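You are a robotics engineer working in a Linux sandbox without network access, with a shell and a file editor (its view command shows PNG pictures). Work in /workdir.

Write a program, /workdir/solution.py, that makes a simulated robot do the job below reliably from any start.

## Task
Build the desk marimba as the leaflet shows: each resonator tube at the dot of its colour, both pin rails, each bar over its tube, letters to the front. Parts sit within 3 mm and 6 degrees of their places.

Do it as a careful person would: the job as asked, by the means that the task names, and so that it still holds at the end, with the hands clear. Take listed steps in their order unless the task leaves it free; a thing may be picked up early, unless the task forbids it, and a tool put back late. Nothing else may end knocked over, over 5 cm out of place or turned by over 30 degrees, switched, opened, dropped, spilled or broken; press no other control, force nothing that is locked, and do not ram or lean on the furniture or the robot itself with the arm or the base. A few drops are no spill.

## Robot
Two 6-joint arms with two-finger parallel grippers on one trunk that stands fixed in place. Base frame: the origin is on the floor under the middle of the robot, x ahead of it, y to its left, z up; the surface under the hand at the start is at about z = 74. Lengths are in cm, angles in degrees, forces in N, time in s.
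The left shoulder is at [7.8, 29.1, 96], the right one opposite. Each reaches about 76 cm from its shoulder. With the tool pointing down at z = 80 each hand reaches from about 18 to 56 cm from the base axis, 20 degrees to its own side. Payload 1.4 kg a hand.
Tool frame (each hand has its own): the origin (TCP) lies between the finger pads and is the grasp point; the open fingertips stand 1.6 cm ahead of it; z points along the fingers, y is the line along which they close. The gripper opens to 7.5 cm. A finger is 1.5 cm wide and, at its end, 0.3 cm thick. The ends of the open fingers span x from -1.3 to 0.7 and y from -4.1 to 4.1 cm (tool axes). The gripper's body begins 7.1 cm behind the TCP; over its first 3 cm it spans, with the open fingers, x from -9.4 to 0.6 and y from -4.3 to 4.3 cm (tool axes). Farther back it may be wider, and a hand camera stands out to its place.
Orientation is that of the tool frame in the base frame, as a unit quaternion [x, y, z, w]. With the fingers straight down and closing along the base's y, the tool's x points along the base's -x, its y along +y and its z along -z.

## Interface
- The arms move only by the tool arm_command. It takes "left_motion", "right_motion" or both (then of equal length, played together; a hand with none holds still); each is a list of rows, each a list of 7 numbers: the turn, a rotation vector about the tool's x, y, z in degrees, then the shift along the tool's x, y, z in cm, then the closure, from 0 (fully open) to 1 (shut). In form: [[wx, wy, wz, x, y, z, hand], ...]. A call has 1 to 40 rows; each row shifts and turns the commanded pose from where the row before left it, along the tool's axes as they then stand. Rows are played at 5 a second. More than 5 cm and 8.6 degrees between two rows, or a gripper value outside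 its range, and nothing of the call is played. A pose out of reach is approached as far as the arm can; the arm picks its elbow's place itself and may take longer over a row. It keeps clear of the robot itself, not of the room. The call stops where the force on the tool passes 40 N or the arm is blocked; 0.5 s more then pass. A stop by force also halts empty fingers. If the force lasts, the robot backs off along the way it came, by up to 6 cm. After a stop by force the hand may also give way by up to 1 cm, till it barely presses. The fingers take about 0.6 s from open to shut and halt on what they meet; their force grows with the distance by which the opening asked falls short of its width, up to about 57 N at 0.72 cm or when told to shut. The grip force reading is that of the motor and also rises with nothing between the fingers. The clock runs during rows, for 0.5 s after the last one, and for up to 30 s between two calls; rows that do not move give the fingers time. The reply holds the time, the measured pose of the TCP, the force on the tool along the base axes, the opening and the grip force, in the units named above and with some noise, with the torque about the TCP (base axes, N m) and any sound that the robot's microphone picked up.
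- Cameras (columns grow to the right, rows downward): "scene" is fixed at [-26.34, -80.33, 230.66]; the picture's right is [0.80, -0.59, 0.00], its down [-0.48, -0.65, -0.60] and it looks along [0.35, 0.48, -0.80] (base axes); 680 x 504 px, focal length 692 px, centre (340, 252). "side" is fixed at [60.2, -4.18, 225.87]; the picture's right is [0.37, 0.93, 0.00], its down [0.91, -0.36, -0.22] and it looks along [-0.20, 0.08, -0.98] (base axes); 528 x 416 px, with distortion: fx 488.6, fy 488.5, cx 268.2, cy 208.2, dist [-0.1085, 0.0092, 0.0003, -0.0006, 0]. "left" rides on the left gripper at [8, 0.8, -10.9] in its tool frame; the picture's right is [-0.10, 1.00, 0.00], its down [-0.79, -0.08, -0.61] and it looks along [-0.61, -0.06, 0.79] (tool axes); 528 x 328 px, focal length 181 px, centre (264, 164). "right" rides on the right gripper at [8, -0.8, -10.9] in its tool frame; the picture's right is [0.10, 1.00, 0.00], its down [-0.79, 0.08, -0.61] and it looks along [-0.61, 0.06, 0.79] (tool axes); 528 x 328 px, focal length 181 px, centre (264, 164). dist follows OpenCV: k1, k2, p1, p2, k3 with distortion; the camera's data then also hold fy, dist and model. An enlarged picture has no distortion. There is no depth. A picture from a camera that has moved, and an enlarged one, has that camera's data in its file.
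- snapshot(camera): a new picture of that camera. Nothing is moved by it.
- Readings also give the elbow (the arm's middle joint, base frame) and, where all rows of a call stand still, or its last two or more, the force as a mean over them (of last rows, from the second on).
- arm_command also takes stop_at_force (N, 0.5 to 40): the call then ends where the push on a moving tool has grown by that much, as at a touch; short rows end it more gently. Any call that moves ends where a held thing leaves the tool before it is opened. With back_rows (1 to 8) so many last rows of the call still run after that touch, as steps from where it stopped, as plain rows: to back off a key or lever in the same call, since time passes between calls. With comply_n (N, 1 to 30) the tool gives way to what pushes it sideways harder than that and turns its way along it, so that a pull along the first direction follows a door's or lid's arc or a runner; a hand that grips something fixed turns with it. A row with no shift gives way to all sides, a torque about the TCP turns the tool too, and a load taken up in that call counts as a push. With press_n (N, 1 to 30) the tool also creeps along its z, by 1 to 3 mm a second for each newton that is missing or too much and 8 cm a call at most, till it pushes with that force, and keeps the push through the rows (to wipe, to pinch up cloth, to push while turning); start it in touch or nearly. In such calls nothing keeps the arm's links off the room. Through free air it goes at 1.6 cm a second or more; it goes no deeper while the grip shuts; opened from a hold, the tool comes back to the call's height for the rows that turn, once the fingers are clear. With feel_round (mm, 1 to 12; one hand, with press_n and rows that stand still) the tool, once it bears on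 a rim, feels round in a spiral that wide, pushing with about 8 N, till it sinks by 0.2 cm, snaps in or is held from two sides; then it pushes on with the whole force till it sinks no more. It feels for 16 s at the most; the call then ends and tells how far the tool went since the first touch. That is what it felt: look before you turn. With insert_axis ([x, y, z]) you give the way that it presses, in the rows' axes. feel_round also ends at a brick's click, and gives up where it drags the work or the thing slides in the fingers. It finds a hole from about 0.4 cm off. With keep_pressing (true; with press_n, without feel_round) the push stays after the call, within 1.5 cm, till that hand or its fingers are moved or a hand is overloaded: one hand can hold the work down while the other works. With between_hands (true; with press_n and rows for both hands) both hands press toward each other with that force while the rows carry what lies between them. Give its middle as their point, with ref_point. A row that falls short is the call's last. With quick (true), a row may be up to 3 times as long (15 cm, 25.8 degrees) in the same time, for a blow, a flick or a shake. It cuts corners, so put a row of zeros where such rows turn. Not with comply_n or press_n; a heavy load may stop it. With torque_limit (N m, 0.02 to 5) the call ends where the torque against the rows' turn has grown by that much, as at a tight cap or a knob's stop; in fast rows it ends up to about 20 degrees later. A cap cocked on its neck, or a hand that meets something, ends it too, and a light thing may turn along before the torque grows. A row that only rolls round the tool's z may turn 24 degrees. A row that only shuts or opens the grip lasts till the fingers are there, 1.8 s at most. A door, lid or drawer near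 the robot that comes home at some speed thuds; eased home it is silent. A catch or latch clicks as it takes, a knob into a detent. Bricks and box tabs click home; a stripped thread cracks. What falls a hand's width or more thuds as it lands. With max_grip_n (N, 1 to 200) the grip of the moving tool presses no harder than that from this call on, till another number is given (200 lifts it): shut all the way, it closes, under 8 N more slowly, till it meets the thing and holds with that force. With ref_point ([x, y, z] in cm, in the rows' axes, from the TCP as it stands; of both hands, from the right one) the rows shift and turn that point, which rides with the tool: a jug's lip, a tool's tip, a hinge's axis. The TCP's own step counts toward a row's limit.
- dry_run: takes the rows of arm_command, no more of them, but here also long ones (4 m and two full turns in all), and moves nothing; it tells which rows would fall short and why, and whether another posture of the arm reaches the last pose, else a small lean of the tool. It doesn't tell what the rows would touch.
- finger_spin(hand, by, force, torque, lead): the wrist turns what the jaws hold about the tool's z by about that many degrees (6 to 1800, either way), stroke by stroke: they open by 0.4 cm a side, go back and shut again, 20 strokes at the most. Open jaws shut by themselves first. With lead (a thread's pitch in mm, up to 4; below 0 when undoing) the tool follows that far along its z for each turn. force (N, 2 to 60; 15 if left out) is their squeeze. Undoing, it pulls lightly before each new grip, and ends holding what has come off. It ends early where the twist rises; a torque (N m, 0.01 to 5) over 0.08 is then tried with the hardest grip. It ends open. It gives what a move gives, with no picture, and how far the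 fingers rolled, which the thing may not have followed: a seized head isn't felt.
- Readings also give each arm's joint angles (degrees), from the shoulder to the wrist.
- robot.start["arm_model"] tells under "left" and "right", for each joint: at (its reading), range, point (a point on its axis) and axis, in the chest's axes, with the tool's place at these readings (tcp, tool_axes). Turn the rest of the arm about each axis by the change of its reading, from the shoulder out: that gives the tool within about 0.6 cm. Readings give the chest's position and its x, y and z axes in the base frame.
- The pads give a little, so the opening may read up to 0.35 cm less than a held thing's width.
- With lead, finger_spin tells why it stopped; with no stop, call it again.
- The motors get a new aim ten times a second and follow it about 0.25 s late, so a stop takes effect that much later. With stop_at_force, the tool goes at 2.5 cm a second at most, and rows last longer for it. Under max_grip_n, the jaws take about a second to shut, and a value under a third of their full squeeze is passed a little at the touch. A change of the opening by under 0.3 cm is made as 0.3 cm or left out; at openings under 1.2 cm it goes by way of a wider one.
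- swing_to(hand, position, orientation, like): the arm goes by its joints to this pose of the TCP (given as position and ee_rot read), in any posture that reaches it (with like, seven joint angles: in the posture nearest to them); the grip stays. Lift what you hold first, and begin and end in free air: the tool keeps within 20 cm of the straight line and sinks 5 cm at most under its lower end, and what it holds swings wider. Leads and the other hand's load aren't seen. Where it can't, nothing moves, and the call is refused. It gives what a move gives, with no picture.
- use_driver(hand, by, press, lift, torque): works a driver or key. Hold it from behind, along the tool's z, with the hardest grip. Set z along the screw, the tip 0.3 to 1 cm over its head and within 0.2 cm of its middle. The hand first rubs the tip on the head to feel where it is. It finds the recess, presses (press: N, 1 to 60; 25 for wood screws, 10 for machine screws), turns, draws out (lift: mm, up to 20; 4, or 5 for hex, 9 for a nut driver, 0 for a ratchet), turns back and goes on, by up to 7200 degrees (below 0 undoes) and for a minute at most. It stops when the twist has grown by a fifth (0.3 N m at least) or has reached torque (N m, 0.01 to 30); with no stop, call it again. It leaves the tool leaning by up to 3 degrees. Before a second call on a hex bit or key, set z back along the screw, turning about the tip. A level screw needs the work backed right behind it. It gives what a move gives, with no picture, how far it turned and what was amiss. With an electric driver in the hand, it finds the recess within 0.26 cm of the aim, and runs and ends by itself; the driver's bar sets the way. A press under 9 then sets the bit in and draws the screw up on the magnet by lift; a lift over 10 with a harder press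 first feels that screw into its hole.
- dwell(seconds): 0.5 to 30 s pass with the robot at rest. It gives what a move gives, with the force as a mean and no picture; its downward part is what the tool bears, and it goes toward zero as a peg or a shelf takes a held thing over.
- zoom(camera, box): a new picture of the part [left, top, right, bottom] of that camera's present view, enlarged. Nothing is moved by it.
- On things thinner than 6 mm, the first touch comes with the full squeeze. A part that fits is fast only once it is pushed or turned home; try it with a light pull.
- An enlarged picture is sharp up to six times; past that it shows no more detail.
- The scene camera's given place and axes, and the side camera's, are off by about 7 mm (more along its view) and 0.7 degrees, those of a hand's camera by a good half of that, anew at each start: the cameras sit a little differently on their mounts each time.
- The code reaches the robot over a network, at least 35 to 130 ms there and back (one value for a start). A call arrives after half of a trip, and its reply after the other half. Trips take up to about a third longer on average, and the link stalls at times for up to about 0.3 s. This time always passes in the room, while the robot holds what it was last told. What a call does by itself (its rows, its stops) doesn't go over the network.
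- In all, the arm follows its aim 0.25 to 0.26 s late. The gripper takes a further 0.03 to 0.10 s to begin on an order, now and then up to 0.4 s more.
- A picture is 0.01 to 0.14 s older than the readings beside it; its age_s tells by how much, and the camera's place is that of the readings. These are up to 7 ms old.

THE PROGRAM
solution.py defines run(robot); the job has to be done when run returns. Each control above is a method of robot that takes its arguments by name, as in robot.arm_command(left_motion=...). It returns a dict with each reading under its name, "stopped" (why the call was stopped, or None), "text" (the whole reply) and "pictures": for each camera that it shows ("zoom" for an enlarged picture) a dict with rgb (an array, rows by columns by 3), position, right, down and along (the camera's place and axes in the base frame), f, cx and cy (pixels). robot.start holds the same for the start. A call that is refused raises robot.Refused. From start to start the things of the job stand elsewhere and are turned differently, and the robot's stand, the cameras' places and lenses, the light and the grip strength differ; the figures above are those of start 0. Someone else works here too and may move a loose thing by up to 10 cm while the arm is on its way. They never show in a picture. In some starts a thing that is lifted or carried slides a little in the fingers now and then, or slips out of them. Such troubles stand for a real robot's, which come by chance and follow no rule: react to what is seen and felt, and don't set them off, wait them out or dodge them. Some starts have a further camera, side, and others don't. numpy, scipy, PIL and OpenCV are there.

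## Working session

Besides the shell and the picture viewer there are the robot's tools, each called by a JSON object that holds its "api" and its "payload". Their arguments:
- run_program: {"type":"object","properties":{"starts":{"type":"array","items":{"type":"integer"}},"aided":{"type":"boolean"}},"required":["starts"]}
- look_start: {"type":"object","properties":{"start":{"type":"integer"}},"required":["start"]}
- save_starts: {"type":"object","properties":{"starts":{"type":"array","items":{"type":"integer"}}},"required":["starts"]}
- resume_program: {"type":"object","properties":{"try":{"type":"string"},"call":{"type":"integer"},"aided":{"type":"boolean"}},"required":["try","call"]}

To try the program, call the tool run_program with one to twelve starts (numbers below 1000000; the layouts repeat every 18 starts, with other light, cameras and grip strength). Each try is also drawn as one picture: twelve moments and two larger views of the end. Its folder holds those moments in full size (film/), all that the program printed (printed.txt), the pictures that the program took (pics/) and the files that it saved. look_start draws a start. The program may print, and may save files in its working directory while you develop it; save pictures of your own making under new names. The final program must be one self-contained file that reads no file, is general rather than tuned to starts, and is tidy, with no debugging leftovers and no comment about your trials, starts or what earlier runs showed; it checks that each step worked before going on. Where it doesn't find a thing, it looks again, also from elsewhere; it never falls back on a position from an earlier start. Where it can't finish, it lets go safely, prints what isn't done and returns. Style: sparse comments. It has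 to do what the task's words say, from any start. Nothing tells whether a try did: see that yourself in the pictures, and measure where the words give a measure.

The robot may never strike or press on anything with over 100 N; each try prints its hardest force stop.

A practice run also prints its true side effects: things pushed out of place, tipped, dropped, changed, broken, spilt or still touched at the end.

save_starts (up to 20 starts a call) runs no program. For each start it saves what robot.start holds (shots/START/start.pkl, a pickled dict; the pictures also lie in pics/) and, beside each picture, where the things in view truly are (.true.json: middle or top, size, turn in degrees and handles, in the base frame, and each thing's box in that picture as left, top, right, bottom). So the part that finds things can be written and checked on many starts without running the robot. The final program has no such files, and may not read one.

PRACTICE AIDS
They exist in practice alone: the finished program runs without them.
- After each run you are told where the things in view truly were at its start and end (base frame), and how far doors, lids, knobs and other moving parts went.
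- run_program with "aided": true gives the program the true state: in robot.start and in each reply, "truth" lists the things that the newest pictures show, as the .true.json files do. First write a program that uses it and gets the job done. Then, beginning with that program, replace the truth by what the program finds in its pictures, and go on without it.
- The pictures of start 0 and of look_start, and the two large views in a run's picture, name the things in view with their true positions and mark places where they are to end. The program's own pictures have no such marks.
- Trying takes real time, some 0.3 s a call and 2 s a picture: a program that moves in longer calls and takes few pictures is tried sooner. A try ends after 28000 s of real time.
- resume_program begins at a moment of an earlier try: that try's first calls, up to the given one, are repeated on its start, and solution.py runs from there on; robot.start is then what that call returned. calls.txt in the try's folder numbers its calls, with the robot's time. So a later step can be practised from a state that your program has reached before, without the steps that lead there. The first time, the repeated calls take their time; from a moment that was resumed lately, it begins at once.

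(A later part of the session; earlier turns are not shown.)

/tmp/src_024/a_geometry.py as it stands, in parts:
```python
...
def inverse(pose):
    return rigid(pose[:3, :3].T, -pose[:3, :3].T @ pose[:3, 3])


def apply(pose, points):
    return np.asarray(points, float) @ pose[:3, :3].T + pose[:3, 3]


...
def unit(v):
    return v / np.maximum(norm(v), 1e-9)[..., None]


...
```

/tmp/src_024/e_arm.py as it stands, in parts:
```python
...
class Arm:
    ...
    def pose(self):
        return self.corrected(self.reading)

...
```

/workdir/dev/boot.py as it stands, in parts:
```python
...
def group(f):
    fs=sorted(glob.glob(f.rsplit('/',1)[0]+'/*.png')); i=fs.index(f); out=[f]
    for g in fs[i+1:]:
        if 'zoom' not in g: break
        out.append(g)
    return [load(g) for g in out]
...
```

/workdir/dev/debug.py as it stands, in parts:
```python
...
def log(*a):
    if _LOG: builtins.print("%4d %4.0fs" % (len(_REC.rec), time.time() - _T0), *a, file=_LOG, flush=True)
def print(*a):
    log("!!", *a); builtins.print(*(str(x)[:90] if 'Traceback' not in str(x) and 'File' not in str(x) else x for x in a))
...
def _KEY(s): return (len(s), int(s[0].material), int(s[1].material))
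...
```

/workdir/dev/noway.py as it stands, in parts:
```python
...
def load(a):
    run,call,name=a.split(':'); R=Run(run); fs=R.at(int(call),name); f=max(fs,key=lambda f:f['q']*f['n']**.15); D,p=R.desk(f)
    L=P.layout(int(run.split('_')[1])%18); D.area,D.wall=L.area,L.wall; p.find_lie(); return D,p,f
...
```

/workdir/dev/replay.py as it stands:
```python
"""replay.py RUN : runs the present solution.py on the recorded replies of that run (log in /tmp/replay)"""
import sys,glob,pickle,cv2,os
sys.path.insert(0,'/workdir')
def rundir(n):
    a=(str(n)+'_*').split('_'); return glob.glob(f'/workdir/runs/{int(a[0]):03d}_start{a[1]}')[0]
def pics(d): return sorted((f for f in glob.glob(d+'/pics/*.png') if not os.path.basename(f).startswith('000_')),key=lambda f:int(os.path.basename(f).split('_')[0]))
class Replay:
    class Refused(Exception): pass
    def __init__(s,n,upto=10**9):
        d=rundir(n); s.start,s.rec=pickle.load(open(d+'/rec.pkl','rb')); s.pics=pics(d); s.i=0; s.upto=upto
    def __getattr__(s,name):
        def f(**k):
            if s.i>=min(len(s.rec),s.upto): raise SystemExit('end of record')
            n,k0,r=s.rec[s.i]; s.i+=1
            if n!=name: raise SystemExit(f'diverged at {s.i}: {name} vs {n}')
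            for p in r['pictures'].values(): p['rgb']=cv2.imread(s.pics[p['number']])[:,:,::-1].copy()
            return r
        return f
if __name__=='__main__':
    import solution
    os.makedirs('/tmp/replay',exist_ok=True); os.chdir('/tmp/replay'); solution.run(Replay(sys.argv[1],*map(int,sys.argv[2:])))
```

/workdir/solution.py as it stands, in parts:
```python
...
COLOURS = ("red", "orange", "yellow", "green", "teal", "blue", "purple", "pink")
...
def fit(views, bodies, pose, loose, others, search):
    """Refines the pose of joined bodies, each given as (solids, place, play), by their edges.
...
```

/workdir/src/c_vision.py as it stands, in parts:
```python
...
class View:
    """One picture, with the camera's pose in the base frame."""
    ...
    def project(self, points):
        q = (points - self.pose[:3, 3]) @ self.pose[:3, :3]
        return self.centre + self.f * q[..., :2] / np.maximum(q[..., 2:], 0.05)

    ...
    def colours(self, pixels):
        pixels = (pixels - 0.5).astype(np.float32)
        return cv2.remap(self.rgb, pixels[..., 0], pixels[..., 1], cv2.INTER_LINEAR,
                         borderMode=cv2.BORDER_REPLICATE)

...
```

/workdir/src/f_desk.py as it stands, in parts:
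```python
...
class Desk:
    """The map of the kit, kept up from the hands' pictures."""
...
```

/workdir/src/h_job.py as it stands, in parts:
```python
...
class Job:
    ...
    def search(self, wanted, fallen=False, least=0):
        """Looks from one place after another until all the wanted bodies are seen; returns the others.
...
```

View /tmp/a.png

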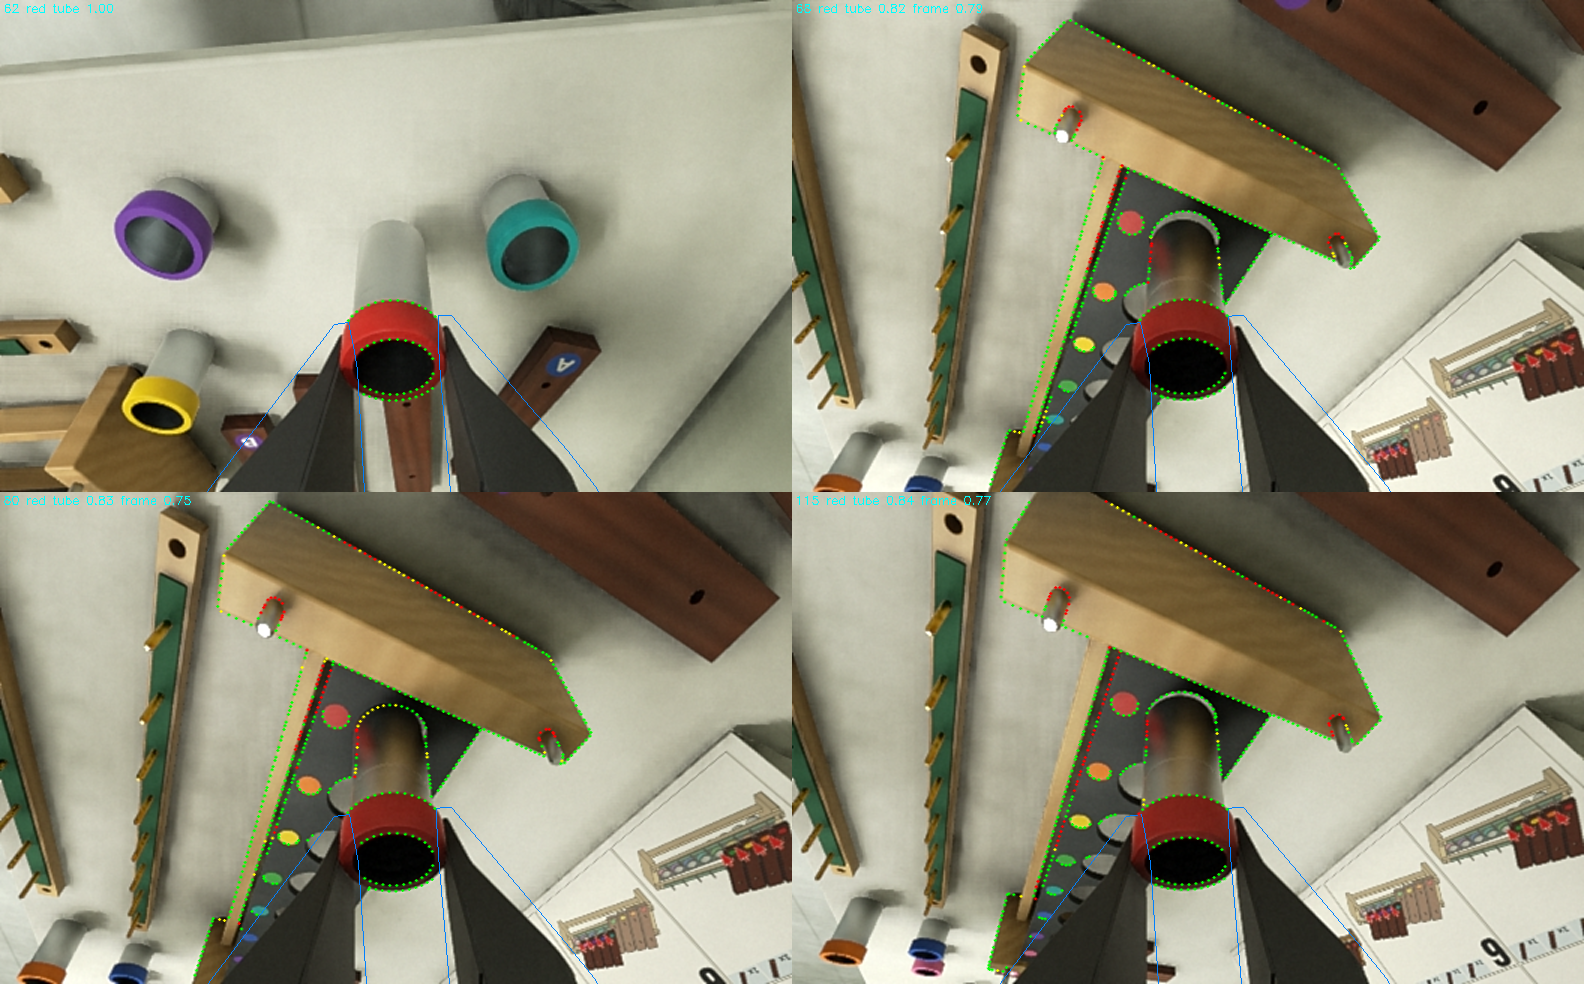

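```bash
cd /workdir; cat dev/lg; sed -n 1,200p src/c_vision.py
```

```text
#!/bin/bash
# lg RUN_START from to [width] [pattern]
n=$(printf %03d ${1%_*}); awk -v a=$2 -v b=$3 '$1>=a && $1<=b' /workdir/runs/${n}_start${1#*_}/log.txt | grep -E "${5:-.}" | sed -E 's/^ *([0-9]+) +[0-9]+s +/\1 /; s/ +/ /g; s/\[ /[/g; s/ \]/]/g; s/([[ -])0\./\1./g' | cut -c1-${4:-150}
# ---------------------------------------------------------------- seeing


def cast(solid, origin, rays):
    """Depth at which each ray meets the solid, inf where it misses."""
    o = origin - (solid.x, solid.y, 0)
    rays = np.where(np.abs(rays) < 1e-9, 1e-9, rays)
    a, b = (solid.low - o[2]) / rays[:, 2], (solid.high - o[2]) / rays[:, 2]
    near, far = np.minimum(a, b), np.maximum(a, b)
    if solid.round:
        radius, growth = solid.half[0] - solid.taper * (o[2] - solid.low), -solid.taper * rays[:, 2]
        square, middle = (rays[:, :2] ** 2).sum(1) - growth ** 2, radius * growth - rays[:, :2] @ o[:2]
        root = np.sqrt(np.maximum(middle ** 2 - square * (o[:2] @ o[:2] - radius ** 2), 0))
        near = np.maximum(near, (middle - root) / square)
        far = np.minimum(far, np.where(square > 0, (middle + root) / square, np.inf))
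    else:
        for i in (0, 1):
            a, b = (-solid.half[i] - o[i]) / rays[:, i], (solid.half[i] - o[i]) / rays[:, i]
            near, far = np.maximum(near, np.minimum(a, b)), np.minimum(far, np.maximum(a, b))
    hit = (near < far) & (near > 0)
    in_hole = np.zeros(len(rays), bool)
    for x, y, radius in solid.holes:
        enters = norm(o[:2] + near[:, None] * rays[:, :2] - (x, y)) < radius
        leaves = norm(o[:2] + far[:, None] * rays[:, :2] - (x, y)) < radius
        hit &= ~(enters & leaves)
        in_hole |= enters
    return np.where(hit, near, np.inf), in_hole


def trace(bodies, eye, rays):
    """Depth, material and running number of the solid that each ray meets first."""
    depth, material, owner = np.full(len(rays), np.inf), np.full(len(rays), GREY), np.full(len(rays), -1)
    numbers = itertools.count()
    for solids, pose in bodies:
        origin, local = apply(inverse(pose), eye), rays @ pose[:3, :3]
        directions = unit(local)
        for solid, number in zip(solids, numbers):
            middle = (solid.x, solid.y, (solid.low + solid.high) / 2) - origin
            size = solid.half[0] ** 2 + solid.half[1] ** 2 + (solid.high - solid.low) ** 2 / 4
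            near = np.flatnonzero((directions @ middle) ** 2 > middle @ middle - size)
            if len(near):
                d, in_hole = cast(solid, origin, local[near])
                first = d < depth[near]
                near, in_hole = near[first], in_hole[first]
                depth[near] = d[first]
                material[near] = np.where(in_hole, solid.lining, solid.material)
                owner[near] = np.where(in_hole, -1, number)
    return depth, material, owner


def outline(solid, eye, step=0.25):
    """The solid's edges as seen from the eye, each as the middles and directions of its short pieces."""
    edges, base = [], (solid.x, solid.y, 0)

    def line(a, b):
        a, b = np.add(a, base), np.add(b, base)
        count = 1 + int(norm(b - a) / step)
        edges.append((a + np.outer((np.arange(count) + 0.5) / count, b - a), np.tile((b - a) / count, (count, 1))))

    def circle(x, y, z, radius):
        rim = ring(x, y, z, radius, max(14, int(2 * np.pi * radius / step)))
        edges.append((rim + base, (rim - (x, y, z))[:, [1, 0, 2]] * (-1, 1, 0) * 2 * np.pi / len(rim)))

    levels = (solid.high, solid.low) if solid.high - solid.low > 0.1 else (solid.high,)
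    if solid.round:
        radius = {z: solid.half[0] - solid.taper * (z - solid.low) for z in (solid.low, solid.high, eye[2])}
        for z in levels:
            circle(0, 0, z, radius[z])
        to_eye = eye[:2] - (solid.x, solid.y)
        if norm(to_eye) > abs(radius[eye[2]]):
            for side in (-1, 1):
                a = np.radians(heading(to_eye)) + side * np.arccos(radius[eye[2]] / norm(to_eye))
                line(*[(radius[z] * np.cos(a), radius[z] * np.sin(a), z) for z in (solid.low, solid.high)])
    else:
        corners = np.array([(-1, -1), (1, -1), (1, 1), (-1, 1)]) * solid.half
        for a, b in zip(corners, np.roll(corners, 1, 0)):
            line((*a, solid.low), (*a, solid.high))
            for z in levels:
                line((*a, z), (*b, z))
    for (x, y, radius), z in itertools.product(solid.holes, levels):
        circle(x, y, z, radius)
    return edges


def shade(rgb):
    """Chroma, as a complex number whose angle is the hue, and log brightness of white-balanced colours."""
    red, green, blue = np.moveaxis(rgb + 0.03, -1, 0)
    total = red + green + blue
    return (0.707 * (red - blue) + 0.408j * (2 * green - red - blue)) / total, np.log(total / 3)


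def likeness(chroma, brightness, material):
    turned_chroma, lighter = chroma / HUE_AXIS[material], brightness - BRIGHTNESS[material]
    full, spread = SATURATION[material], SPREADS[:, material]
    paler = turned_chroma.real - np.clip(turned_chroma.real, full * np.exp(-1.4 * np.maximum(lighter, 0)), full)
    grain = 0.003 * np.exp(-brightness)
    distance = ((paler / np.hypot(spread[0], grain)) ** 2 + (lighter / spread[2]) ** 2
                + (turned_chroma.imag / np.hypot(spread[1] + 0.03 * abs(chroma), grain)) ** 2)
    return np.square(np.square(1 / (1 + distance / 6)))


class View:
    """One picture, with the camera's pose in the base frame."""

    def __init__(self, picture, pose, white, hidden=()):
        self.rgb = picture["rgb"].astype(np.float32) / np.asarray(white, np.float32)
        self.f, self.centre = picture["f"], np.array([picture["cx"], picture["cy"]])
        self.size = np.array(self.rgb.shape[1::-1])
        self.pose = pose
        self.free = np.ones(self.rgb.shape[:2], np.uint8)
        for corners in hidden:
            hull = cv2.convexHull(np.clip(self.project(corners), -1e4, 1e4).astype(np.int32))
            cv2.fillConvexPoly(self.free, hull, 0)
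        self.free[[0, 1, -2, -1]] = 0
        self.free[:, [0, 1, -2, -1]] = 0

    def project(self, points):
        q = (points - self.pose[:3, 3]) @ self.pose[:3, :3]
        return self.centre + self.f * q[..., :2] / np.maximum(q[..., 2:], 0.05)

    def rays(self, pixels):
        flat = (pixels - self.centre) / self.f
        return np.c_[flat, np.ones(len(flat))] @ self.pose[:3, :3].T

    def at_height(self, pixels, z):
        rays = self.rays(pixels)
        depth = (z - self.pose[2, 3]) / np.minimum(rays[:, 2], -1e-3)
        return self.pose[:3, 3] + rays * depth[:, None]

    def cells(self, pixels):
        cell = np.clip(pixels, 0, self.size - 1).astype(int)
        return cell[..., 1], cell[..., 0]

    def sees(self, pixels):
        return self.free[self.cells(pixels)] > 0

    def colours(self, pixels):
        pixels = (pixels - 0.5).astype(np.float32)
        return cv2.remap(self.rgb, pixels[..., 0], pixels[..., 1], cv2.INTER_LINEAR,
                         borderMode=cv2.BORDER_REPLICATE)

    @cached_property
    def shares(self):
        """For each material, how likely each pixel shows it."""
        shades = shade(cv2.GaussianBlur(self.rgb, (0, 0), 0.7))
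        like = np.stack([likeness(*shades, material) for material in range(len(HUE))])
        shares = like / (like.sum(0) + 1e-4)
        # In shadow, felt looks like the green paint, and both felt and wood get as dark as a hole.
        shares[FELT] += shares[COLOURS.index("green")]
        shares[[FELT, WOOD]] += 0.2 * shares[BORE]
        return shares


Edges = namedtuple("Edges", "points normals inner outer clean body worth")


def visible_edges(view, bodies, others):
    """Points on the bodies' edges that part two materials; clean ones have no other edge close by.

    Bodies and others are lists of (solids, pose); others only hide or back the edges.
    The points of a long edge are worth less each, as they tend to be mistaken together.
    """
    eye = view.pose[:3, 3]
    placed = [(solid, pose) for solids, pose in bodies for solid in solids]
    lines = [(apply(pose, middles), directions @ pose[:3, :3].T, np.full(len(middles), number))
             for number, (solid, pose) in enumerate(placed)
             for middles, directions in outline(solid, apply(inverse(pose), eye))]
    points, pieces, owners = map(np.concatenate, zip(*lines))
    line = np.repeat(np.arange(len(lines)), [len(middles) for middles, _, _ in lines])
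    pixels = view.project(points)
    strokes = 100 * (view.project(points + 0.01 * pieces) - pixels)
    keep = np.diff(np.cumsum(norm(strokes) * view.sees(pixels)) // 3.5, prepend=0) > 0
    points, pixels, owners, line = points[keep], pixels[keep], owners[keep], line[keep]
    normals = unit(strokes[keep])[:, ::-1] * (1, -1)
    rays = view.rays(np.vstack([pixels + s * normals for s in (-2.0, -0.3, 0.3, 2.0)]))
    depth, material, owner = (table.reshape(4, -1) for table in trace([*bodies, *others], eye, rays))
    flip = owner[1] != owners
    normals[flip] *= -1
    for table in (depth, material, owner):
        table[:, flip] = table[::-1, flip]
    own_depth = (points - eye) @ view.pose[:3, 2]
    keep = ((owner[1] == owners) & CONTRAST[material[0], material[3]] & CONTRAST[material[1], material[2]]
            & (depth[1] > own_depth - 0.6) & (depth[2] > own_depth - 0.3)
            & view.sees(pixels - 4 * normals) & view.sees(pixels + 4 * normals))
    clean = (material[0] == material[1]) & (material[2] == material[3])
    body = np.repeat(np.arange(len(bodies)), [len(solids) for solids, _ in bodies])[owners]
    worth = 1.5 / (1 + np.bincount(line, keep)[line] / 16)
    return Edges(*(column[keep] for column in (points, normals, material[0], material[3], clean, body, worth)))


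def match_edges(view, edges, reach):
    """Offset along each normal, in pixels, of the matching edge, and how sure the match is."""
    pixels, normals = view.project(edges.points), edges.normals
    steps = np.arange(-reach - 3, reach + 4.0)
    line = pixels[:, None] + steps[:, None] * normals[:, None]
    along = (normals[:, ::-1] * (1, -1))[:, None]
    rgb = (view.colours(line - along) + view.colours(line) + view.colours(line + along)) / 3
    shades = shade(rgb)
    own, other = likeness(*shades, edges.inner[:, None]), likeness(*shades, edges.outer[:, None])
    inside = own / (own + other + 0.003)
```

```bash
cd /workdir; cat > dev/drift.py <<'E'
import glob,re,sys,numpy as np
num=lambda s:[np.array(x.split(),float) for x in re.findall(r'\[([^\]]*)\]',s)]
rows=[]
for d in sorted(sum((glob.glob(f'runs/{r}_*') for r in sys.argv[1:]),[])):
    try: L=open(d+'/log.txt').read().splitlines()
    except: continue
    cur=None
    for i,l in enumerate(L):
        m=re.search(r'===== (\w+ \w+)$',l)
        if m: name=m.group(1)
        if ' gap ' in l and 'tube' in name:
            cur=dict(run=d[5:],name=name,call=l.split()[0],g=[],blocks=0,first=None,n=0,drift=None); rows.append(cur)
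        elif ' gap ' in l: cur=None
        if not cur: continue
        if ' grip ' in l and '/' in l:
            a=num(l); cur['g'].append(np.r_[a[0],a[1]])
        if ' offsets ' in l:
            cur['n']+=1; a=num(l)
            if cur['first'] is None: cur['first']=cur['g'][-1]
            if a[0][2]>0.05 and cur['blocks']==0 and not cur.get('in'): cur['drift']=np.sum(cur['g'][1:],0)
            else: cur['in']=1
        if 'BLOCKED' in l: cur['blocks']+=1
rows=[r for r in rows if r['drift'] is not None]
np.set_printoptions(precision=2,suppress=True)
print(len(rows),'blocks',np.bincount([r['blocks'] for r in rows]))
F=np.array([r['first'] for r in rows]); D=np.array([r['drift'] for r in rows]); B=np.array([r['blocks'] for r in rows])
for nm,A in (('first',F),('drift',D)):
    print(nm,'\n',np.percentile(A,(2,10,50,90,98),axis=0))
for c in 'red orange yellow green teal blue purple pink'.split():
    k=np.array([r['name'].startswith(c) for r in rows]); print(c,k.sum(),(B[k]>0).mean().round(2),B[k].mean().round(2),np.percentile(D[k,4],(10,50,90)))
for r in rows:
    if r['blocks']>=3: print(r['run'],r['name'],r['call'],r['blocks'],r['drift'])
E
python3 dev/drift.py 022 030 031 032
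```

```text
322 blocks [292  17   6   0   2   2   3]
first 
 [[-1.38 -0.09  0.   -0.01 -0.12 -0.04]
 [-0.5  -0.05  0.   -0.01 -0.09  0.  ]
 [-0.09  0.    0.    0.   -0.04  0.02]
 [ 0.25  0.05  0.    0.01  0.    0.08]
 [ 0.83  0.11 -0.    0.02  0.04  0.12]]
drift 
 [[-2.85 -0.22  0.   -0.03 -0.27 -0.04]
 [-0.98 -0.11  0.   -0.01 -0.16  0.  ]
 [-0.23  0.    0.    0.   -0.08  0.05]
 [ 0.25  0.12  0.    0.01 -0.01  0.12]
 [ 0.7   0.24  0.    0.03  0.06  0.17]]
red 41 0.22 0.59 [-0.1  -0.03  0.06]
orange 41 0.12 0.24 [-0.15 -0.06  0.  ]
yellow 40 0.05 0.05 [-0.22 -0.1  -0.02]
green 39 0.0 0.0 [-0.14 -0.07 -0.02]
teal 40 0.1 0.15 [-0.16 -0.1  -0.01]
blue 40 0.1 0.25 [-0.18 -0.12 -0.07]
purple 41 0.1 0.27 [-0.15 -0.1   0.  ]
pink 40 0.05 0.05 [-0.16 -0.08 -0.04]
022_start103 blue tube 251 4 [-0.54  0.01  0.    0.   -0.15  0.11]
030_start1849 orange tube 113 6 [-0.02 -0.08  0.    0.01  0.    0.  ]
031_start4021 red tube 60 5 [-0.07  0.38  0.   -0.04 -0.04  0.03]
032_start225 red tube 63 5 [-0.13 -0.11  0.    0.01 -0.03  0.  ]
032_start234 purple tube 327 6 [ 2.85 -0.04  0.    0.    0.03 -0.05]
032_start235 blue tube 251 4 [-0.13  0.04  0.    0.   -0.11  0.06]
032_start236 red tube 60 6 [-0.18 -0.02  0.    0.   -0.07  0.01]
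```

```bash
cd /workdir; f(){ echo "== $1"; dev/lg $1 $2 $3 200 'offsets|BLOCK|grip|travel' | sed -E 's/^([0-9]+) grip/\n\1 grip/; s/^[0-9]+ (offsets|BLOCKED)/ \1/; s/^([0-9]+ travel [a-z]+ \([^)]*\)).*/\n\1/' | tr -d '\n' | sed -E 's/([0-9]+ (grip|travel))/\n\1/g'; echo; }; f 31_4021 60 135; f 32_225 63 135; f 32_235 251 305; f 32_234 327 399
```

```text
== 31_4021

62 grip 1.00/52 [-.01 .79 .] [-.05 -.05 .08]
63 travel left (41.3 15.4 94.7 y-63 t10 r-1)
67 grip .81/69 [.06 .13 .] [-.01 -.01 .02] offsets .74/445 [.13 .1 1.39] [-.01 .04 -.09] [-1. -.2 .4]
71 grip .79/72 [-.08 .06 -.] [-.01 -.01 .] offsets .75/431 [-.08 .15 .19] [-.21 .11 .17] [. .5 1.3]
73 grip .83/71 [.03 .07 .] [-.01 . -.] offsets .75/419 [-.09 .06 .36] [.29 .37 -.03] [-.1 -.2 1.1]
77 grip .88/71 [.05 .08 .] [-.01 .01 .] offsets .73/433 [.12 .05 .45] [.3 -.04 -.12] [. -.3 .4]
81 grip .94/72 [-.13 .04 -.] [-. -.03 .01] offsets .74/419 [-.08 -.02 .41] [.03 .14 .22] [-.8 -.8 1.]
83 grip .93/76 [-1.12 -.01 .] [. -.12 -.01] offsets .72/422 [-.06 .02 -.18] [-.86 .11 .24] [-1. -1.2 10.4] BLOCKED
88 grip .72/75 [-1.43 .06 -.] [-. -.07 -.1] offsets .71/427 [-.07 -.04 .07] [-1.39 -.09 .03] [.6 -.7 -.4]
92 grip .81/72 [-.77 .02 -.] [-. -.09 .] offsets .70/425 [-.07 .04 .36] [-.43 .21 -.02] [. .6 1.2]
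96 grip .82/72 [-.63 .02 -.] [-. -.1 .03] offsets .73/405 [-.06 -.1 .4] [-.53 -.06 .07] [.2 -.7 .6]
100 grip .77/76 [-.75 -.01 .] [. -.13 .04] offsets .75/394 [-.04 -.17 .32] [-.78 -.2 -.14] [-.5 1.5 -.2]
104 grip .91/73 [-.64 -.05 .] [. -.12 .04] offsets .72/388 [-.03 -.09 .27] [-.64 -.1 -.12] [-.1 .1 1.5]
106 grip .76/68 [-2.77 .06 -.] [.01 -.01 -.22] offsets .70/430 [.67 .49 -.56] [-1.06 .38 -.06] [-.3 -.8 10.1] BLOCKED
110 grip .72/74 [-.93 .05 -.] [.01 -.04 -.06] offsets .68/374 [-.08 .04 .19] [-.97 .15 -.15] [.7 -.2 .2]
114 grip .69/74 [-.43 -.01 .] [. -.04 -.01] offsets .68/400 [.02 -.04 .36] [.04 .27 .01] [1.8 -.2 .8]
118 grip .66/77 [-.22 -.01 .] [-. -.05 .02] offsets .68/382 [.07 -.01 .2] [-.43 -.29 -.03] [-1.3 .6 -.5]
122 grip .72/74 [-.22 .01 -.] [. -.04 .01] offsets .68/387 [.14 .02 .29] [-.33 -.04 -.25] [-.6 .2 1.1]
124 grip .68/75 [-.19 -.02 .] [. -.04 .02] offsets .69/392 [.08 . .3] [-.23 .08 -.1] [-1.3 .3 .8]
126 grip .60/78 [-1.14 -.04 .] [-. -.03 -.06] offsets .69/394 [.27 .08 -.5] [-.59 -.11 .17] [.9 -.3 9.6] BLOCKED
131 grip .63/77 [-.56 . -.] [-. -.04 -.03] offsets .68/408 [-.08 -.09 .22] [-.61 -.1 .01] [.3 .2 .2]
133 grip .54/77 [-1.4 -.01 .] [-.01 -.01 -.06] offsets .67/409 [.45 . -.58] [-.3 -.3 -.08] [. -.3 10.3] BLOCKED
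== 32_225

65 grip 1.00/54 [-.16 .07 -.] [.05 -.05 -.04]
66 travel left (45.4 13.1 94.7 y-58 t10 r0)
69 grip .77/76 [-.06 -.03 -.] [.01 -.03 .02] offsets .77/403 [-.1 -.44 1.38] [-1.25 -.11 -1.1] [-3.7 1.7 -1.1]
73 grip .75/79 [-.07 -.04 .] [. . -.01] offsets .75/419 [-.12 -.09 .11] [-.14 -.2 .19] [1.8 -.9 .3]
77 grip .84/74 [.01 -.01 -.] [. -. .] offsets .80/424 [.24 -.03 .28] [.08 .04 -.14] [.7 -.3 .6]
79 grip .82/75 [-.01 -.03 .] [. . -.01] offsets .79/428 [.02 .03 .4] [.09 -. .04] [-.2 -.1 .7]
81 grip .88/75 [-. -.03 -.] [. -. .] offsets .75/414 [-.01 .01 -.57] [.08 -.03 .06] [3. -1.3 7.]
83 grip .78/73 [-1.45 .03 -.] [. -.04 -.08] offsets .75/427 [.29 .29 -.73] [-.36 .27 -.01] [1.9 -1.2 16.1] BLOCKED
87 grip .77/74 [-.81 .02 -.] [. -.06 -.02] offsets .74/399 [-.15 -.09 -.05] [-1.25 -.07 -.29] [-1.3 .3 -.1]
91 grip .78/77 [-.46 -. -.] [. -.07 .01] offsets .75/416 [-.08 -.09 .2] [-.6 -.21 -.05] [-1.7 .5 .]
95 grip .78/74 [-.44 -.03 .] [. -.07 .02] offsets .75/425 [.04 .02 .49] [-.4 -.2 -.03] [-.5 -.2 .7]
97 grip .78/73 [-.76 .05 -.] [. -.08 .02] offsets .73/370 [-.02 -.38 -.27] [-.94 -.31 .38] [1.2 -.6 10.4] BLOCKED
102 grip .81/73 [-.6 . -.] [-.01 -.09 .02] offsets .76/420 [.09 .09 .29] [-.38 .03 .02] [-.1 -.2 .5]
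104 grip .65/72 [-2.25 .08 -.] [-. -. -.15] offsets .76/420 [.77 .45 -.59] [-.56 .25 -.23] [.8 -1.7 8.] BLOCKED
109 grip .33/81 [-.95 .06 -.] [-. -.04 -.07]
109 grip .69/95 [-6.37 -.25 .03] [.01 -1.13 .34] offsets .72/343 [-1.31 -.65 .6] [-6.87 -.68 .06] [-2.3 .2 -.5]
113 grip .88/74 [-.25 .01 -.] [. -.05 .01] offsets .73/398 [-.32 -.12 .42] [-.28 .04 .32] [.5 .7 .9]
117 grip .78/75 [-.03 -.03 .] [. -.01 .01] offsets .73/389 [.01 . .25] [.15 -.13 -.04] [.1 .1 .8]
121 grip .82/84 [-.14 -.01 .] [. -.03 .01] offsets .75/382 [-.29 .03 .17] [-.3 -. .24] [-1.1 -.3 .7]
125 grip .76/77 [-.01 -.01 .] [. -. .] offsets .74/391 [-.05 -.06 .43] [.06 -.1 -.1] [.1 .2 .]
127 grip .60/77 [-3.61 -. -.] [. . -.2] offsets .72/397 [.52 .29 -.39] [-1.99 -.03 -.15] [.6 .3 6.5] BLOCKED
132 grip .62/81 [-.97 .02 -.] [.01 -.03 -.06] offsets .73/409 [-.08 .16 .13] [-1.26 -.09 -.09] [-2.7 .5 -1.3]
135 grip .53/83 [-.25 -.01 .] [. -.04 .] offsets .77/425 [-.11 .08 .42] [-.09 .09 -.] [.3 .3 1.2]
== 32_235

253 grip 1.00/52 [-.74 -.12 .] [-.05 .04 -.08]
254 travel right (46.7 -2.4 91.5 y73 t21 r0)
258 grip .95/74 [.07 . .] [-. -.06 .04] offsets .92/316 [-.07 -.02 1.61] [.65 .16 .41] [-.6 -.2 1.4]
260 grip .97/69 [-.2 .04 -.] [-. -.05 .02] offsets .93/323 [.03 -.04 .39] [-.02 .4 .08] [. -.4 1.]
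262 grip 1.00/62 [-.01 .03 -.] [. -.03 .02] offsets .94/325 [.06 -.03 -.38] [-.15 .28 .07] [1.4 .6 9.1] BLOCKED
266 grip .99/69 [-.17 .03 -.] [-. -.02 .01] offsets .93/321 [-.02 -.05 .16] [-.54 .17 -.32] [-.6 -.3 .6]
268 grip 1.00/61 [-.13 .02 -.] [-. -.01 -.] offsets .94/319 [.04 -.1 -.4] [-.24 -.2 -.19] [2. -.7 10.4] BLOCKED
272 grip .89/69 [-.19 .02 -.] [-. -.01 -.01] offsets .94/318 [.04 .1 .25] [-.18 .35 .23] [-1.6 -.2 1.2]
274 grip .97/61 [-.19 . -.] [. -.02 .01] offsets .94/327 [.08 .02 -.37] [.02 .06 .22] [-.1 .6 10.5] BLOCKED
279 grip .93/69 [-.18 -. .] [-. -.02 .01] offsets .93/322 [.16 -.07 .16] [-.34 .17 -.39] [-2.6 -2.5 -.6]
283 grip .94/69 [-.11 -.01 .] [. . -.01] offsets .92/322 [-. -.03 .36] [-.31 -. .09] [-.7 -.5 .7]
287 grip .97/70 [.06 .01 .] [. -. .01] offsets .92/314 [-.06 -.18 .41] [-.09 .22 .12] [-1.5 -.3 .6]
291 grip .95/70 [-.07 -.03 .] [-. -. -.] offsets .92/315 [-.11 -.1 .48] [-.13 .27 -.28] [-.4 .6 1.7]
293 grip .93/62 [.02 .02 .] [. -.01 .01] offsets .94/322 [-.05 -.11 -.38] [.05 -.03 -.25] [1.9 1.3 9.1] BLOCKED
298 grip .90/69 [-.08 -.03 .] [-. -.01 -.] offsets .93/316 [-.01 .09 .32] [-.13 -.08 .16] [.3 -1.2 1.9]
300 grip .98/60 [.09 .01 .] [. . .01] offsets .93/333 [.01 .07 -.68] [-.1 -.03 .16] [.1 -.8 .6]
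302 grip 1.00/53 [.02 -.04 -.] [-. .01 -.01] offsets .94/317 [-.02 .07 -2.25] [-.18 .1 .16] [.2 -.4 1.4]
== 32_234

329 grip .98/51 [-.83 .09 -.] [.04 -.06 .04]
330 travel left (46.0 20.2 90.8 y-81 t11 r0)
333 grip .87/59 [2.18 -.01 -.] [. -.06 .01] offsets .92/404 [.06 .22 1.43] [1.9 -.27 -.9] [-.9 -.1 1.1]
335 grip 1.00/56 [.48 -.04 -.] [. .07 -.04] offsets .89/401 [-.1 -.05 .24] [.81 .14 -.62] [-.6 .6 1.1]
338 grip 1.00/55 [.19 .01 .] [-. .02 -.02] offsets .91/402 [-.02 -.01 .25] [.42 .21 .13] [.7 -.6 .7]
340 grip .96/51 [.11 -. .] [. .03 -.02] offsets .89/395 [-.02 .07 -.51] [.42 .06 .24] [.9 -1.3 9.] BLOCKED
344 grip .90/55 [.12 -.02 -.] [. .01 .] offsets .90/404 [.01 .07 .27] [.08 .14 -.26] [-.5 .2 .1]
346 grip .94/52 [.06 -.02 -.] [. . .01] offsets .89/396 [.01 .07 -.48] [.04 -.11 -.09] [.3 -1.4 8.1] BLOCKED
351 grip .92/55 [-.1 -.02 .] [. . -.01] offsets .90/398 [.09 .06 .26] [.02 .13 -.1] [-.4 -.1 .9]
353 grip 1.00/51 [.02 -.01 -.] [-. .01 -.01] offsets .90/395 [-. .06 -.5] [.09 .05 .15] [-.1 -1. 7.3]
355 grip 1.00/51 [-2.77 .06 -.] [.01 -.06 -.06] offsets .89/393 [-.17 .03 -.75] [-2.51 .72 .29] [-.5 -3.3 19.8] BLOCKED
360 grip .89/59 [-1.28 .02 -.] [-.01 -.1 .05] offsets .88/399 [.21 .02 .16] [-1.45 -.18 .23] [-.6 -.5 .3]
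364 grip .93/59 [-.43 .01 -.] [-. -.07 .05] offsets .88/410 [-.12 .02 .48] [-.36 .04 -.09] [-.5 -.2 1.7]
368 grip .90/59 [-.35 .03 -.] [-. -.03 .01] offsets .90/409 [-.25 -.05 .36] [-.13 -.07 -.35] [-.5 .6 1.1]
370 grip .90/59 [-.1 .02 -.] [-. -.01 .01] offsets .89/408 [-.12 .01 .22] [-.38 -.24 -.27] [-1.9 -.7 -.1]
374 grip .96/59 [-.12 .02 -.] [-. -.02 .01] offsets .89/404 [-.01 -.22 .28] [-.39 -.11 .07] [-.1 .6 .9]
376 grip .93/53 [.04 -. .] [. .02 -.01] offsets .87/400 [-.13 .08 -.5] [.07 -.16 .31] [1. -.1 10.7] BLOCKED
380 grip .93/61 [.08 -.02 -.] [-. -. .01] offsets .88/411 [-.08 .05 .37] [.21 .05 -.28] [-1. -.9 .6]
382 grip .97/53 [-.05 -. .] [. .01 -.01] offsets .88/404 [-.09 .08 -.5] [.09 -.16 -.03] [.8 .6 8.5] BLOCKED
386 grip .91/58 [-.03 -. -.] [-. -.01 .01] offsets .89/408 [-.07 -.01 .29] [.1 . -.25] [-.5 -.5 .9]
390 grip .98/63 [-.12 .01 -.] [-. -.02 .01] offsets .90/405 [.23 -.06 .34] [-.01 .08 .09] [-.8 .1 1.1]
394 grip .93/60 [.02 .02 .] [-. -. .01] offsets .90/399 [.08 -.19 .39] [.04 .25 .02] [-.6 -.2 .2]
396 grip .90/59 [-.05 .01 -.] [. -. -.] offsets .89/405 [.09 -.12 .23] [-.16 -.13 .04] [.7 .8 1.]
398 grip .93/53 [-.01 . -.] [. .02 -.01] offsets .88/398 [-. .07 -.47] [.2 .02 .25] [.5 .2 10.9] BLOCKED
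```

```bash
cd /workdir; python3 dev/ov.py 31_4021 6 4 "73:red tube" "81:red tube" "83:red tube" "88:red tube" "96:red tube" "104:red tube"; python3 - <<'E'
import cv2,numpy as np
a=cv2.imread('/tmp/a.png'); w=a.shape[1]//6
ims=[a[480:1120,i*w+860:i*w+1260] for i in range(6)]
cv2.imwrite('/tmp/a.png',np.vstack([np.hstack(ims[:3]),np.hstack(ims[3:])]))
E
```

```text
(no output)
```

View /tmp/a.png

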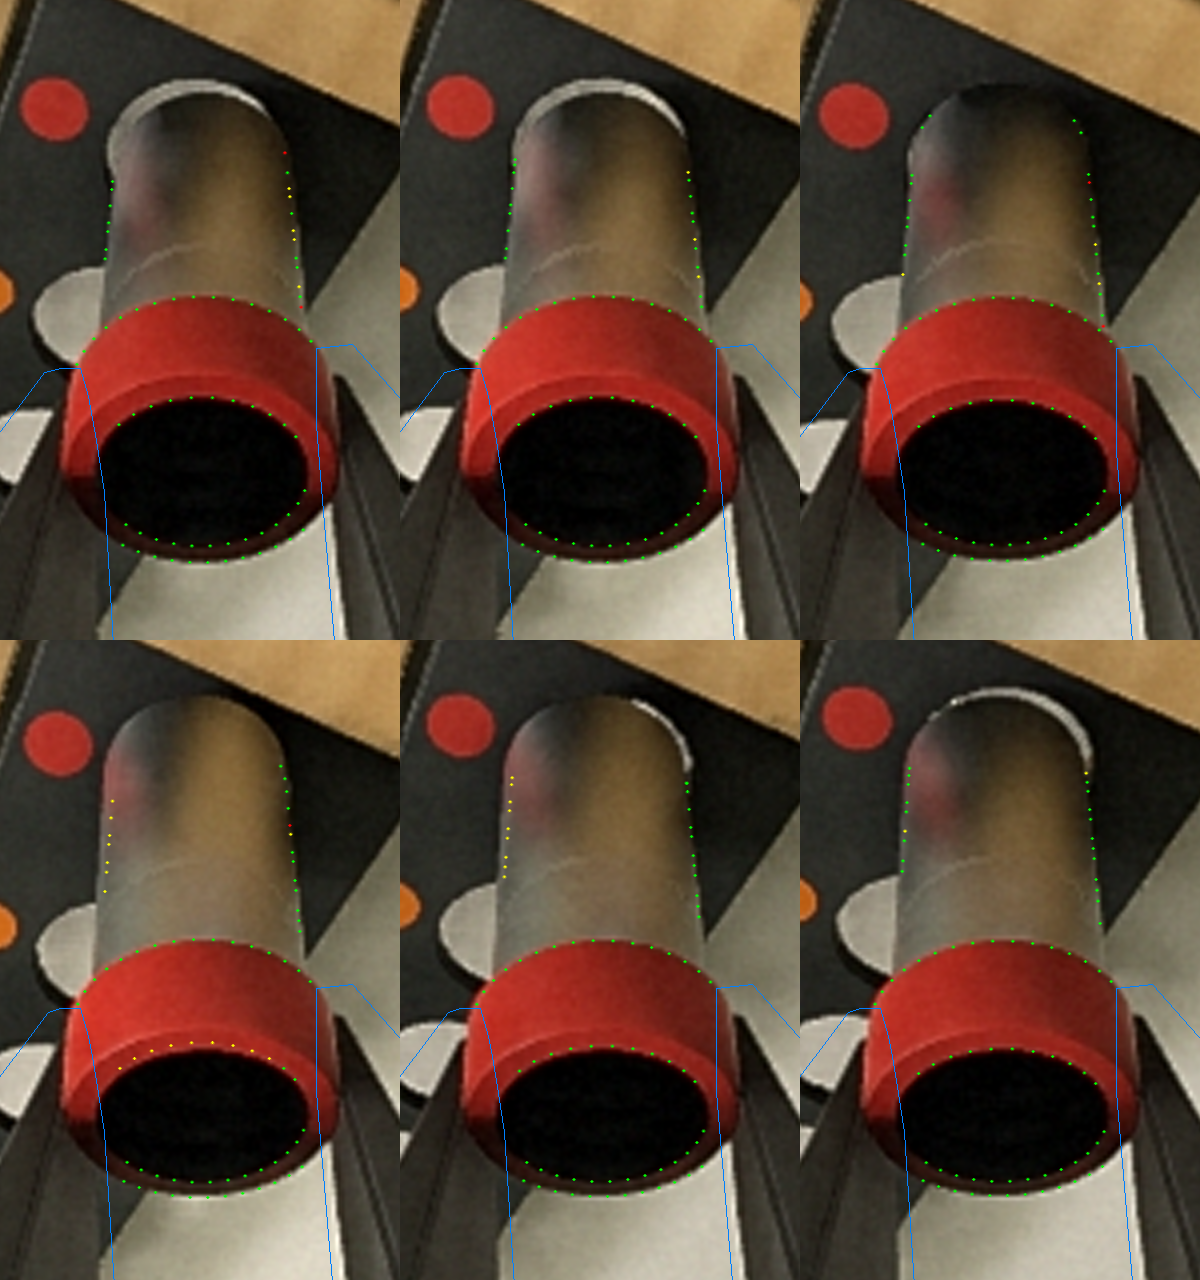

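```bash
cd /workdir; cat dev/debug.py | head -60; cat > dev/foot.py <<'E'
import sys,pickle,cv2,re,glob,numpy as np
sys.path[:0]=['/workdir','/workdir/dev']
from replay import *; import solution as S
np.set_printoptions(precision=2,suppress=True,linewidth=200)
D=S.Desk(); SOL={S._KEY(b.solids)[1:]:b.solids for b in [D.frame,*D.parts]}; B={b.name:b for b in D.parts}
def arc(v,pose):
    eye=S.apply(S.inverse(pose),v.pose[:3,3]); a=np.arctan2(eye[1],eye[0])+np.linspace(-.6,.6,13); u=S.unit(eye*(1,1,0))
    P=np.c_[1.5*np.cos(a),1.5*np.sin(a),0*a]; s=np.arange(-.5,.5,.02)
    c=v.colours(v.project(S.apply(pose,P[:,None]+s[:,None]*u))).sum(-1)
    g=np.median(c[:,4:]-c[:,:-4],0); i=g.argmax()
    return s[2:-2][i],g[i]
out=[]
for d in sorted(sum((glob.glob(f'/workdir/runs/{r}_*') for r in sys.argv[1:]),[])):
    P=pics(d); F=pickle.load(open(d+'/fits.pkl','rb')); start,rec=pickle.load(open(d+'/rec.pkl','rb'))
    meta={p['number']:p for _,_,r in rec for p in r['pictures'].values()}
    def view(n,pose,white,hidden):
        v=S.View({**meta[n],'rgb':cv2.imread(P[n])[:,:,::-1]},pose,white)
        for h in hidden: cv2.fillConvexPoly(v.free,h,0)
        return v
    L=open(d+'/log.txt').read().splitlines(); items=[]; cur=None
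    for l in L:
        m=re.search(r'===== (\w+ \w+)$',l)
        if m: name=m.group(1)
        if ' gap ' in l: cur=dict(name=name,calls=[],blocks=0) if 'tube' in name else None; items+=[cur] if cur else []
        if cur and ' offsets ' in l: cur['calls'].append(int(l.split()[0]))
        if cur and 'BLOCKED' in l: cur['blocks']+=1
    for it in items:
        if not it['calls']: continue
        f=[f for f in F if f['call']==it['calls'][0] and f['name']==it['name']][-1]
        v=view(*f['views'][0]); others=[(SOL[k[1:]],p) for k,p in f['others']]
        out.append(dict(run=d[-13:],name=it['name'],blocks=it['blocks'],call=f['call'],pose=f['pose'],others=others,view=(cv2.imread(P[f['views'][0][0]])[:,:,::-1],meta[f['views'][0][0]],*f['views'][0][1:])))
pickle.dump(out,open('/tmp/feet.pkl','wb')); print(len(out))
E
python3 dev/foot.py 030 031 032
```

```text
# ================= development only
import pickle, time, traceback, builtins
np.set_printoptions(precision=2, suppress=True, linewidth=250)
_T0 = time.time(); _LOG = None; _REC = None; FITS = []; GO_ON = False; MAX_CALLS = 1400
def log(*a):
    if _LOG: builtins.print("%4d %4.0fs" % (len(_REC.rec), time.time() - _T0), *a, file=_LOG, flush=True)
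def print(*a):
    log("!!", *a); builtins.print(*(str(x)[:90] if 'Traceback' not in str(x) and 'File' not in str(x) else x for x in a))
def show(p):
    R = p[:3, :3] @ DOWNWARD if p[2, 2] < -.3 else p[:3, :3]
    y, r, t = Rotation.from_matrix(R).as_euler("ZXY", degrees=True)
    return "(%.1f %.1f %.1f y%.0f t%.0f r%.0f)" % (*p[:3, 3], y, -t, r)
def log_map(job):
    log("map", *(f"{b.name} {show(b.pose)};" for b in job.desk.known()))
def note_fit(views, body, bodies, others, found):
    FITS.append(dict(call=len(_REC.rec), name=body.name, views=[(v.number, v.pose, v.white, v.hidden) for v in views],
                     bodies=[(_KEY(s), p) for s, p in bodies], others=[(_KEY(s), p) for s, p in others], pose=found.pose, q=found.quality, n=found.count))
def _KEY(s): return (len(s), int(s[0].material), int(s[1].material))
_view_init = View.__init__
def _vi(self, picture, pose, white, hidden=()):
    _view_init(self, picture, pose, white, hidden); self.number = picture.get("number"); self.white = white
    self.hidden = [cv2.convexHull(np.clip(self.project(c), -1e4, 1e4).astype(np.int32)) for c in hidden]
View.__init__ = _vi
class Recorder:
    def __init__(s, robot):
        s.r = robot; s.start = robot.start; s.Refused = robot.Refused; s.rec = []; s.npic = 0
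    def __getattr__(s, name):
        def f(**k):
            if len(s.rec) > MAX_CALLS: raise KeyboardInterrupt
            r = getattr(s.r, name)(**k)
            keep = {a: b for a, b in r.items() if a != "pictures"}; keep["pictures"] = {}
            for c, p in (r.get("pictures") or {}).items():
                p["number"] = s.npic; s.npic += 1; keep["pictures"][c] = {a: b for a, b in p.items() if a != "rgb"}
            s.rec.append((name, k, keep))
            for line in r["text"].splitlines():
                if any(w in line.lower() for w in ("sound", "heard", "thud", "short", "stopped", "leant", "struck")): log("TEXT", line[:250])
            return r
        return f
_run = run
def run(robot):
    global _LOG, _REC
    _LOG = open("log.txt", "w"); _REC = Recorder(robot)
    try:
        _run(_REC)
    except KeyboardInterrupt:
        print("CUT")
    except Exception:
        print(traceback.format_exc()[-700:])
    finally:
        pickle.dump((robot.start, _REC.rec), open("rec.pkl", "wb")); pickle.dump(FITS, open("fits.pkl", "wb"))
        log("cpu", time.process_time())
226
```

```bash
cd /workdir; cat > dev/foot2.py <<'E'
import sys,pickle,cv2,numpy as np
sys.path[:0]=['/workdir','/workdir/dev']
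import solution as S
np.set_printoptions(precision=2,suppress=True,linewidth=200)
D=S.Desk(); B={b.name:b for b in D.parts}
def arc(v,pose):
    eye=S.apply(S.inverse(pose),v.pose[:3,3]); a=np.arctan2(eye[1],eye[0])+np.linspace(-.5,.5,13); u=S.unit(eye*(1,1,0))
    P=np.c_[1.5*np.cos(a),1.5*np.sin(a),0*a]; s=np.arange(-.5,.5,.01)
    c=v.colours(v.project(S.apply(pose,P[:,None]+s[:,None]*u))).sum(-1)
    g=np.mean(c[:,10:]-c[:,:-10],0); i=g.argmax()
    return s[5:-5][i],g[i]
def view(im,meta,pose,white,hidden):
    v=S.View({**meta,'rgb':im},pose,white)
    for h in hidden: cv2.fillConvexPoly(v.free,h,0)
    return v
if __name__=='__main__':
  R=[];I=pickle.load(open('/tmp/feet.pkl','rb'))
  for it in I:
    v=view(*it['view']); b=B[it['name']]; p=it['pose']
    for _ in range(2): p=S.fit([v],[(b.solids,np.eye(4),0)],p,(8,.5,.5,.04,1,.5),it['others'],.4).pose
    R.append((S.COLOURS.index(it['name'].split()[0]),it['blocks'],*arc(v,it['pose']),*arc(v,p)))
  R=np.array(R); ok=R[:,3]>.15; print(ok.mean(),np.percentile(R[:,3],(5,10,25,50,90)))
  for k in range(8):
    m=ok&(R[:,0]==k); print(k,m.sum(),np.percentile(R[m,2],(10,50,90)),np.percentile(R[m,4],(10,50,90)))
  for it,r in zip(I,R):
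    if it['blocks']: print(it['run'],it['call'],r)
E
python3 dev/foot2.py
```

```text
0.9292035398230089 [0.08 0.2  0.47 0.94 1.67]
0 29 [-0.13 -0.07 -0.02] [-0.15 -0.1  -0.04]
1 26 [-0.23 -0.14 -0.11] [-0.3  -0.17 -0.14]
2 25 [-0.17 -0.13 -0.08] [-0.2  -0.17 -0.1 ]
3 26 [-0.11 -0.08 -0.05] [-0.17 -0.1  -0.06]
4 28 [-0.09 -0.06 -0.04] [-0.14 -0.08 -0.06]
5 28 [-0.09 -0.07 -0.05] [-0.19 -0.11 -0.08]
6 24 [-0.13 -0.09 -0.06] [-0.15 -0.12 -0.08]
7 24 [-0.16 -0.12 -0.07] [-0.18 -0.13 -0.08]
030_start1849 119 [ 1.    6.   -0.09  1.3  -0.09  1.33]
030_start1861 67 [ 0.    1.   -0.06  0.68 -0.09  0.69]
030_start2119 66 [ 0.    2.   -0.07  1.96 -0.12  2.  ]
030_start2119 320 [ 6.    1.   -0.08  2.13 -0.11  2.15]
030_start2128 202 [ 4.    2.   -0.07  1.8  -0.09  1.79]
030_start4021 308 [ 5.    1.   -0.45  0.34 -0.32  0.33]
031_start2119 238 [ 4.    2.   -0.07  1.73 -0.11  1.72]
/031_start223 69 [ 0.    1.   -0.07  0.6  -0.09  0.61]
/031_start224 278 [ 6.    2.   -0.12  1.58 -0.14  1.57]
031_start4021 67 [ 0.    5.   -0.02  1.57 -0.04  1.63]
031_start4021 317 [ 5.    1.   -0.03  0.29 -0.29  0.27]
/032_start225 69 [ 0.    5.   -0.11  0.7  -0.16  0.72]
/032_start230 308 [ 7.    1.   -0.13  0.77 -0.15  0.77]
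/032_start231 67 [ 0.    1.   -0.02  0.37 -0.01  0.35]
/032_start232 101 [ 1.    1.   -0.15  1.19 -0.18  1.2 ]
/032_start234 333 [ 6.    6.   -0.15  1.54 -0.12  1.54]
/032_start234 476 [ 7.    1.   -0.07  1.79 -0.07  1.81]
/032_start235 110 [ 1.    1.   -0.13  0.94 -0.16  0.94]
/032_start235 258 [ 5.    4.   -0.08  0.7  -0.11  0.7 ]
/032_start236 66 [ 0.    6.   -0.08  0.91 -0.15  0.93]
```

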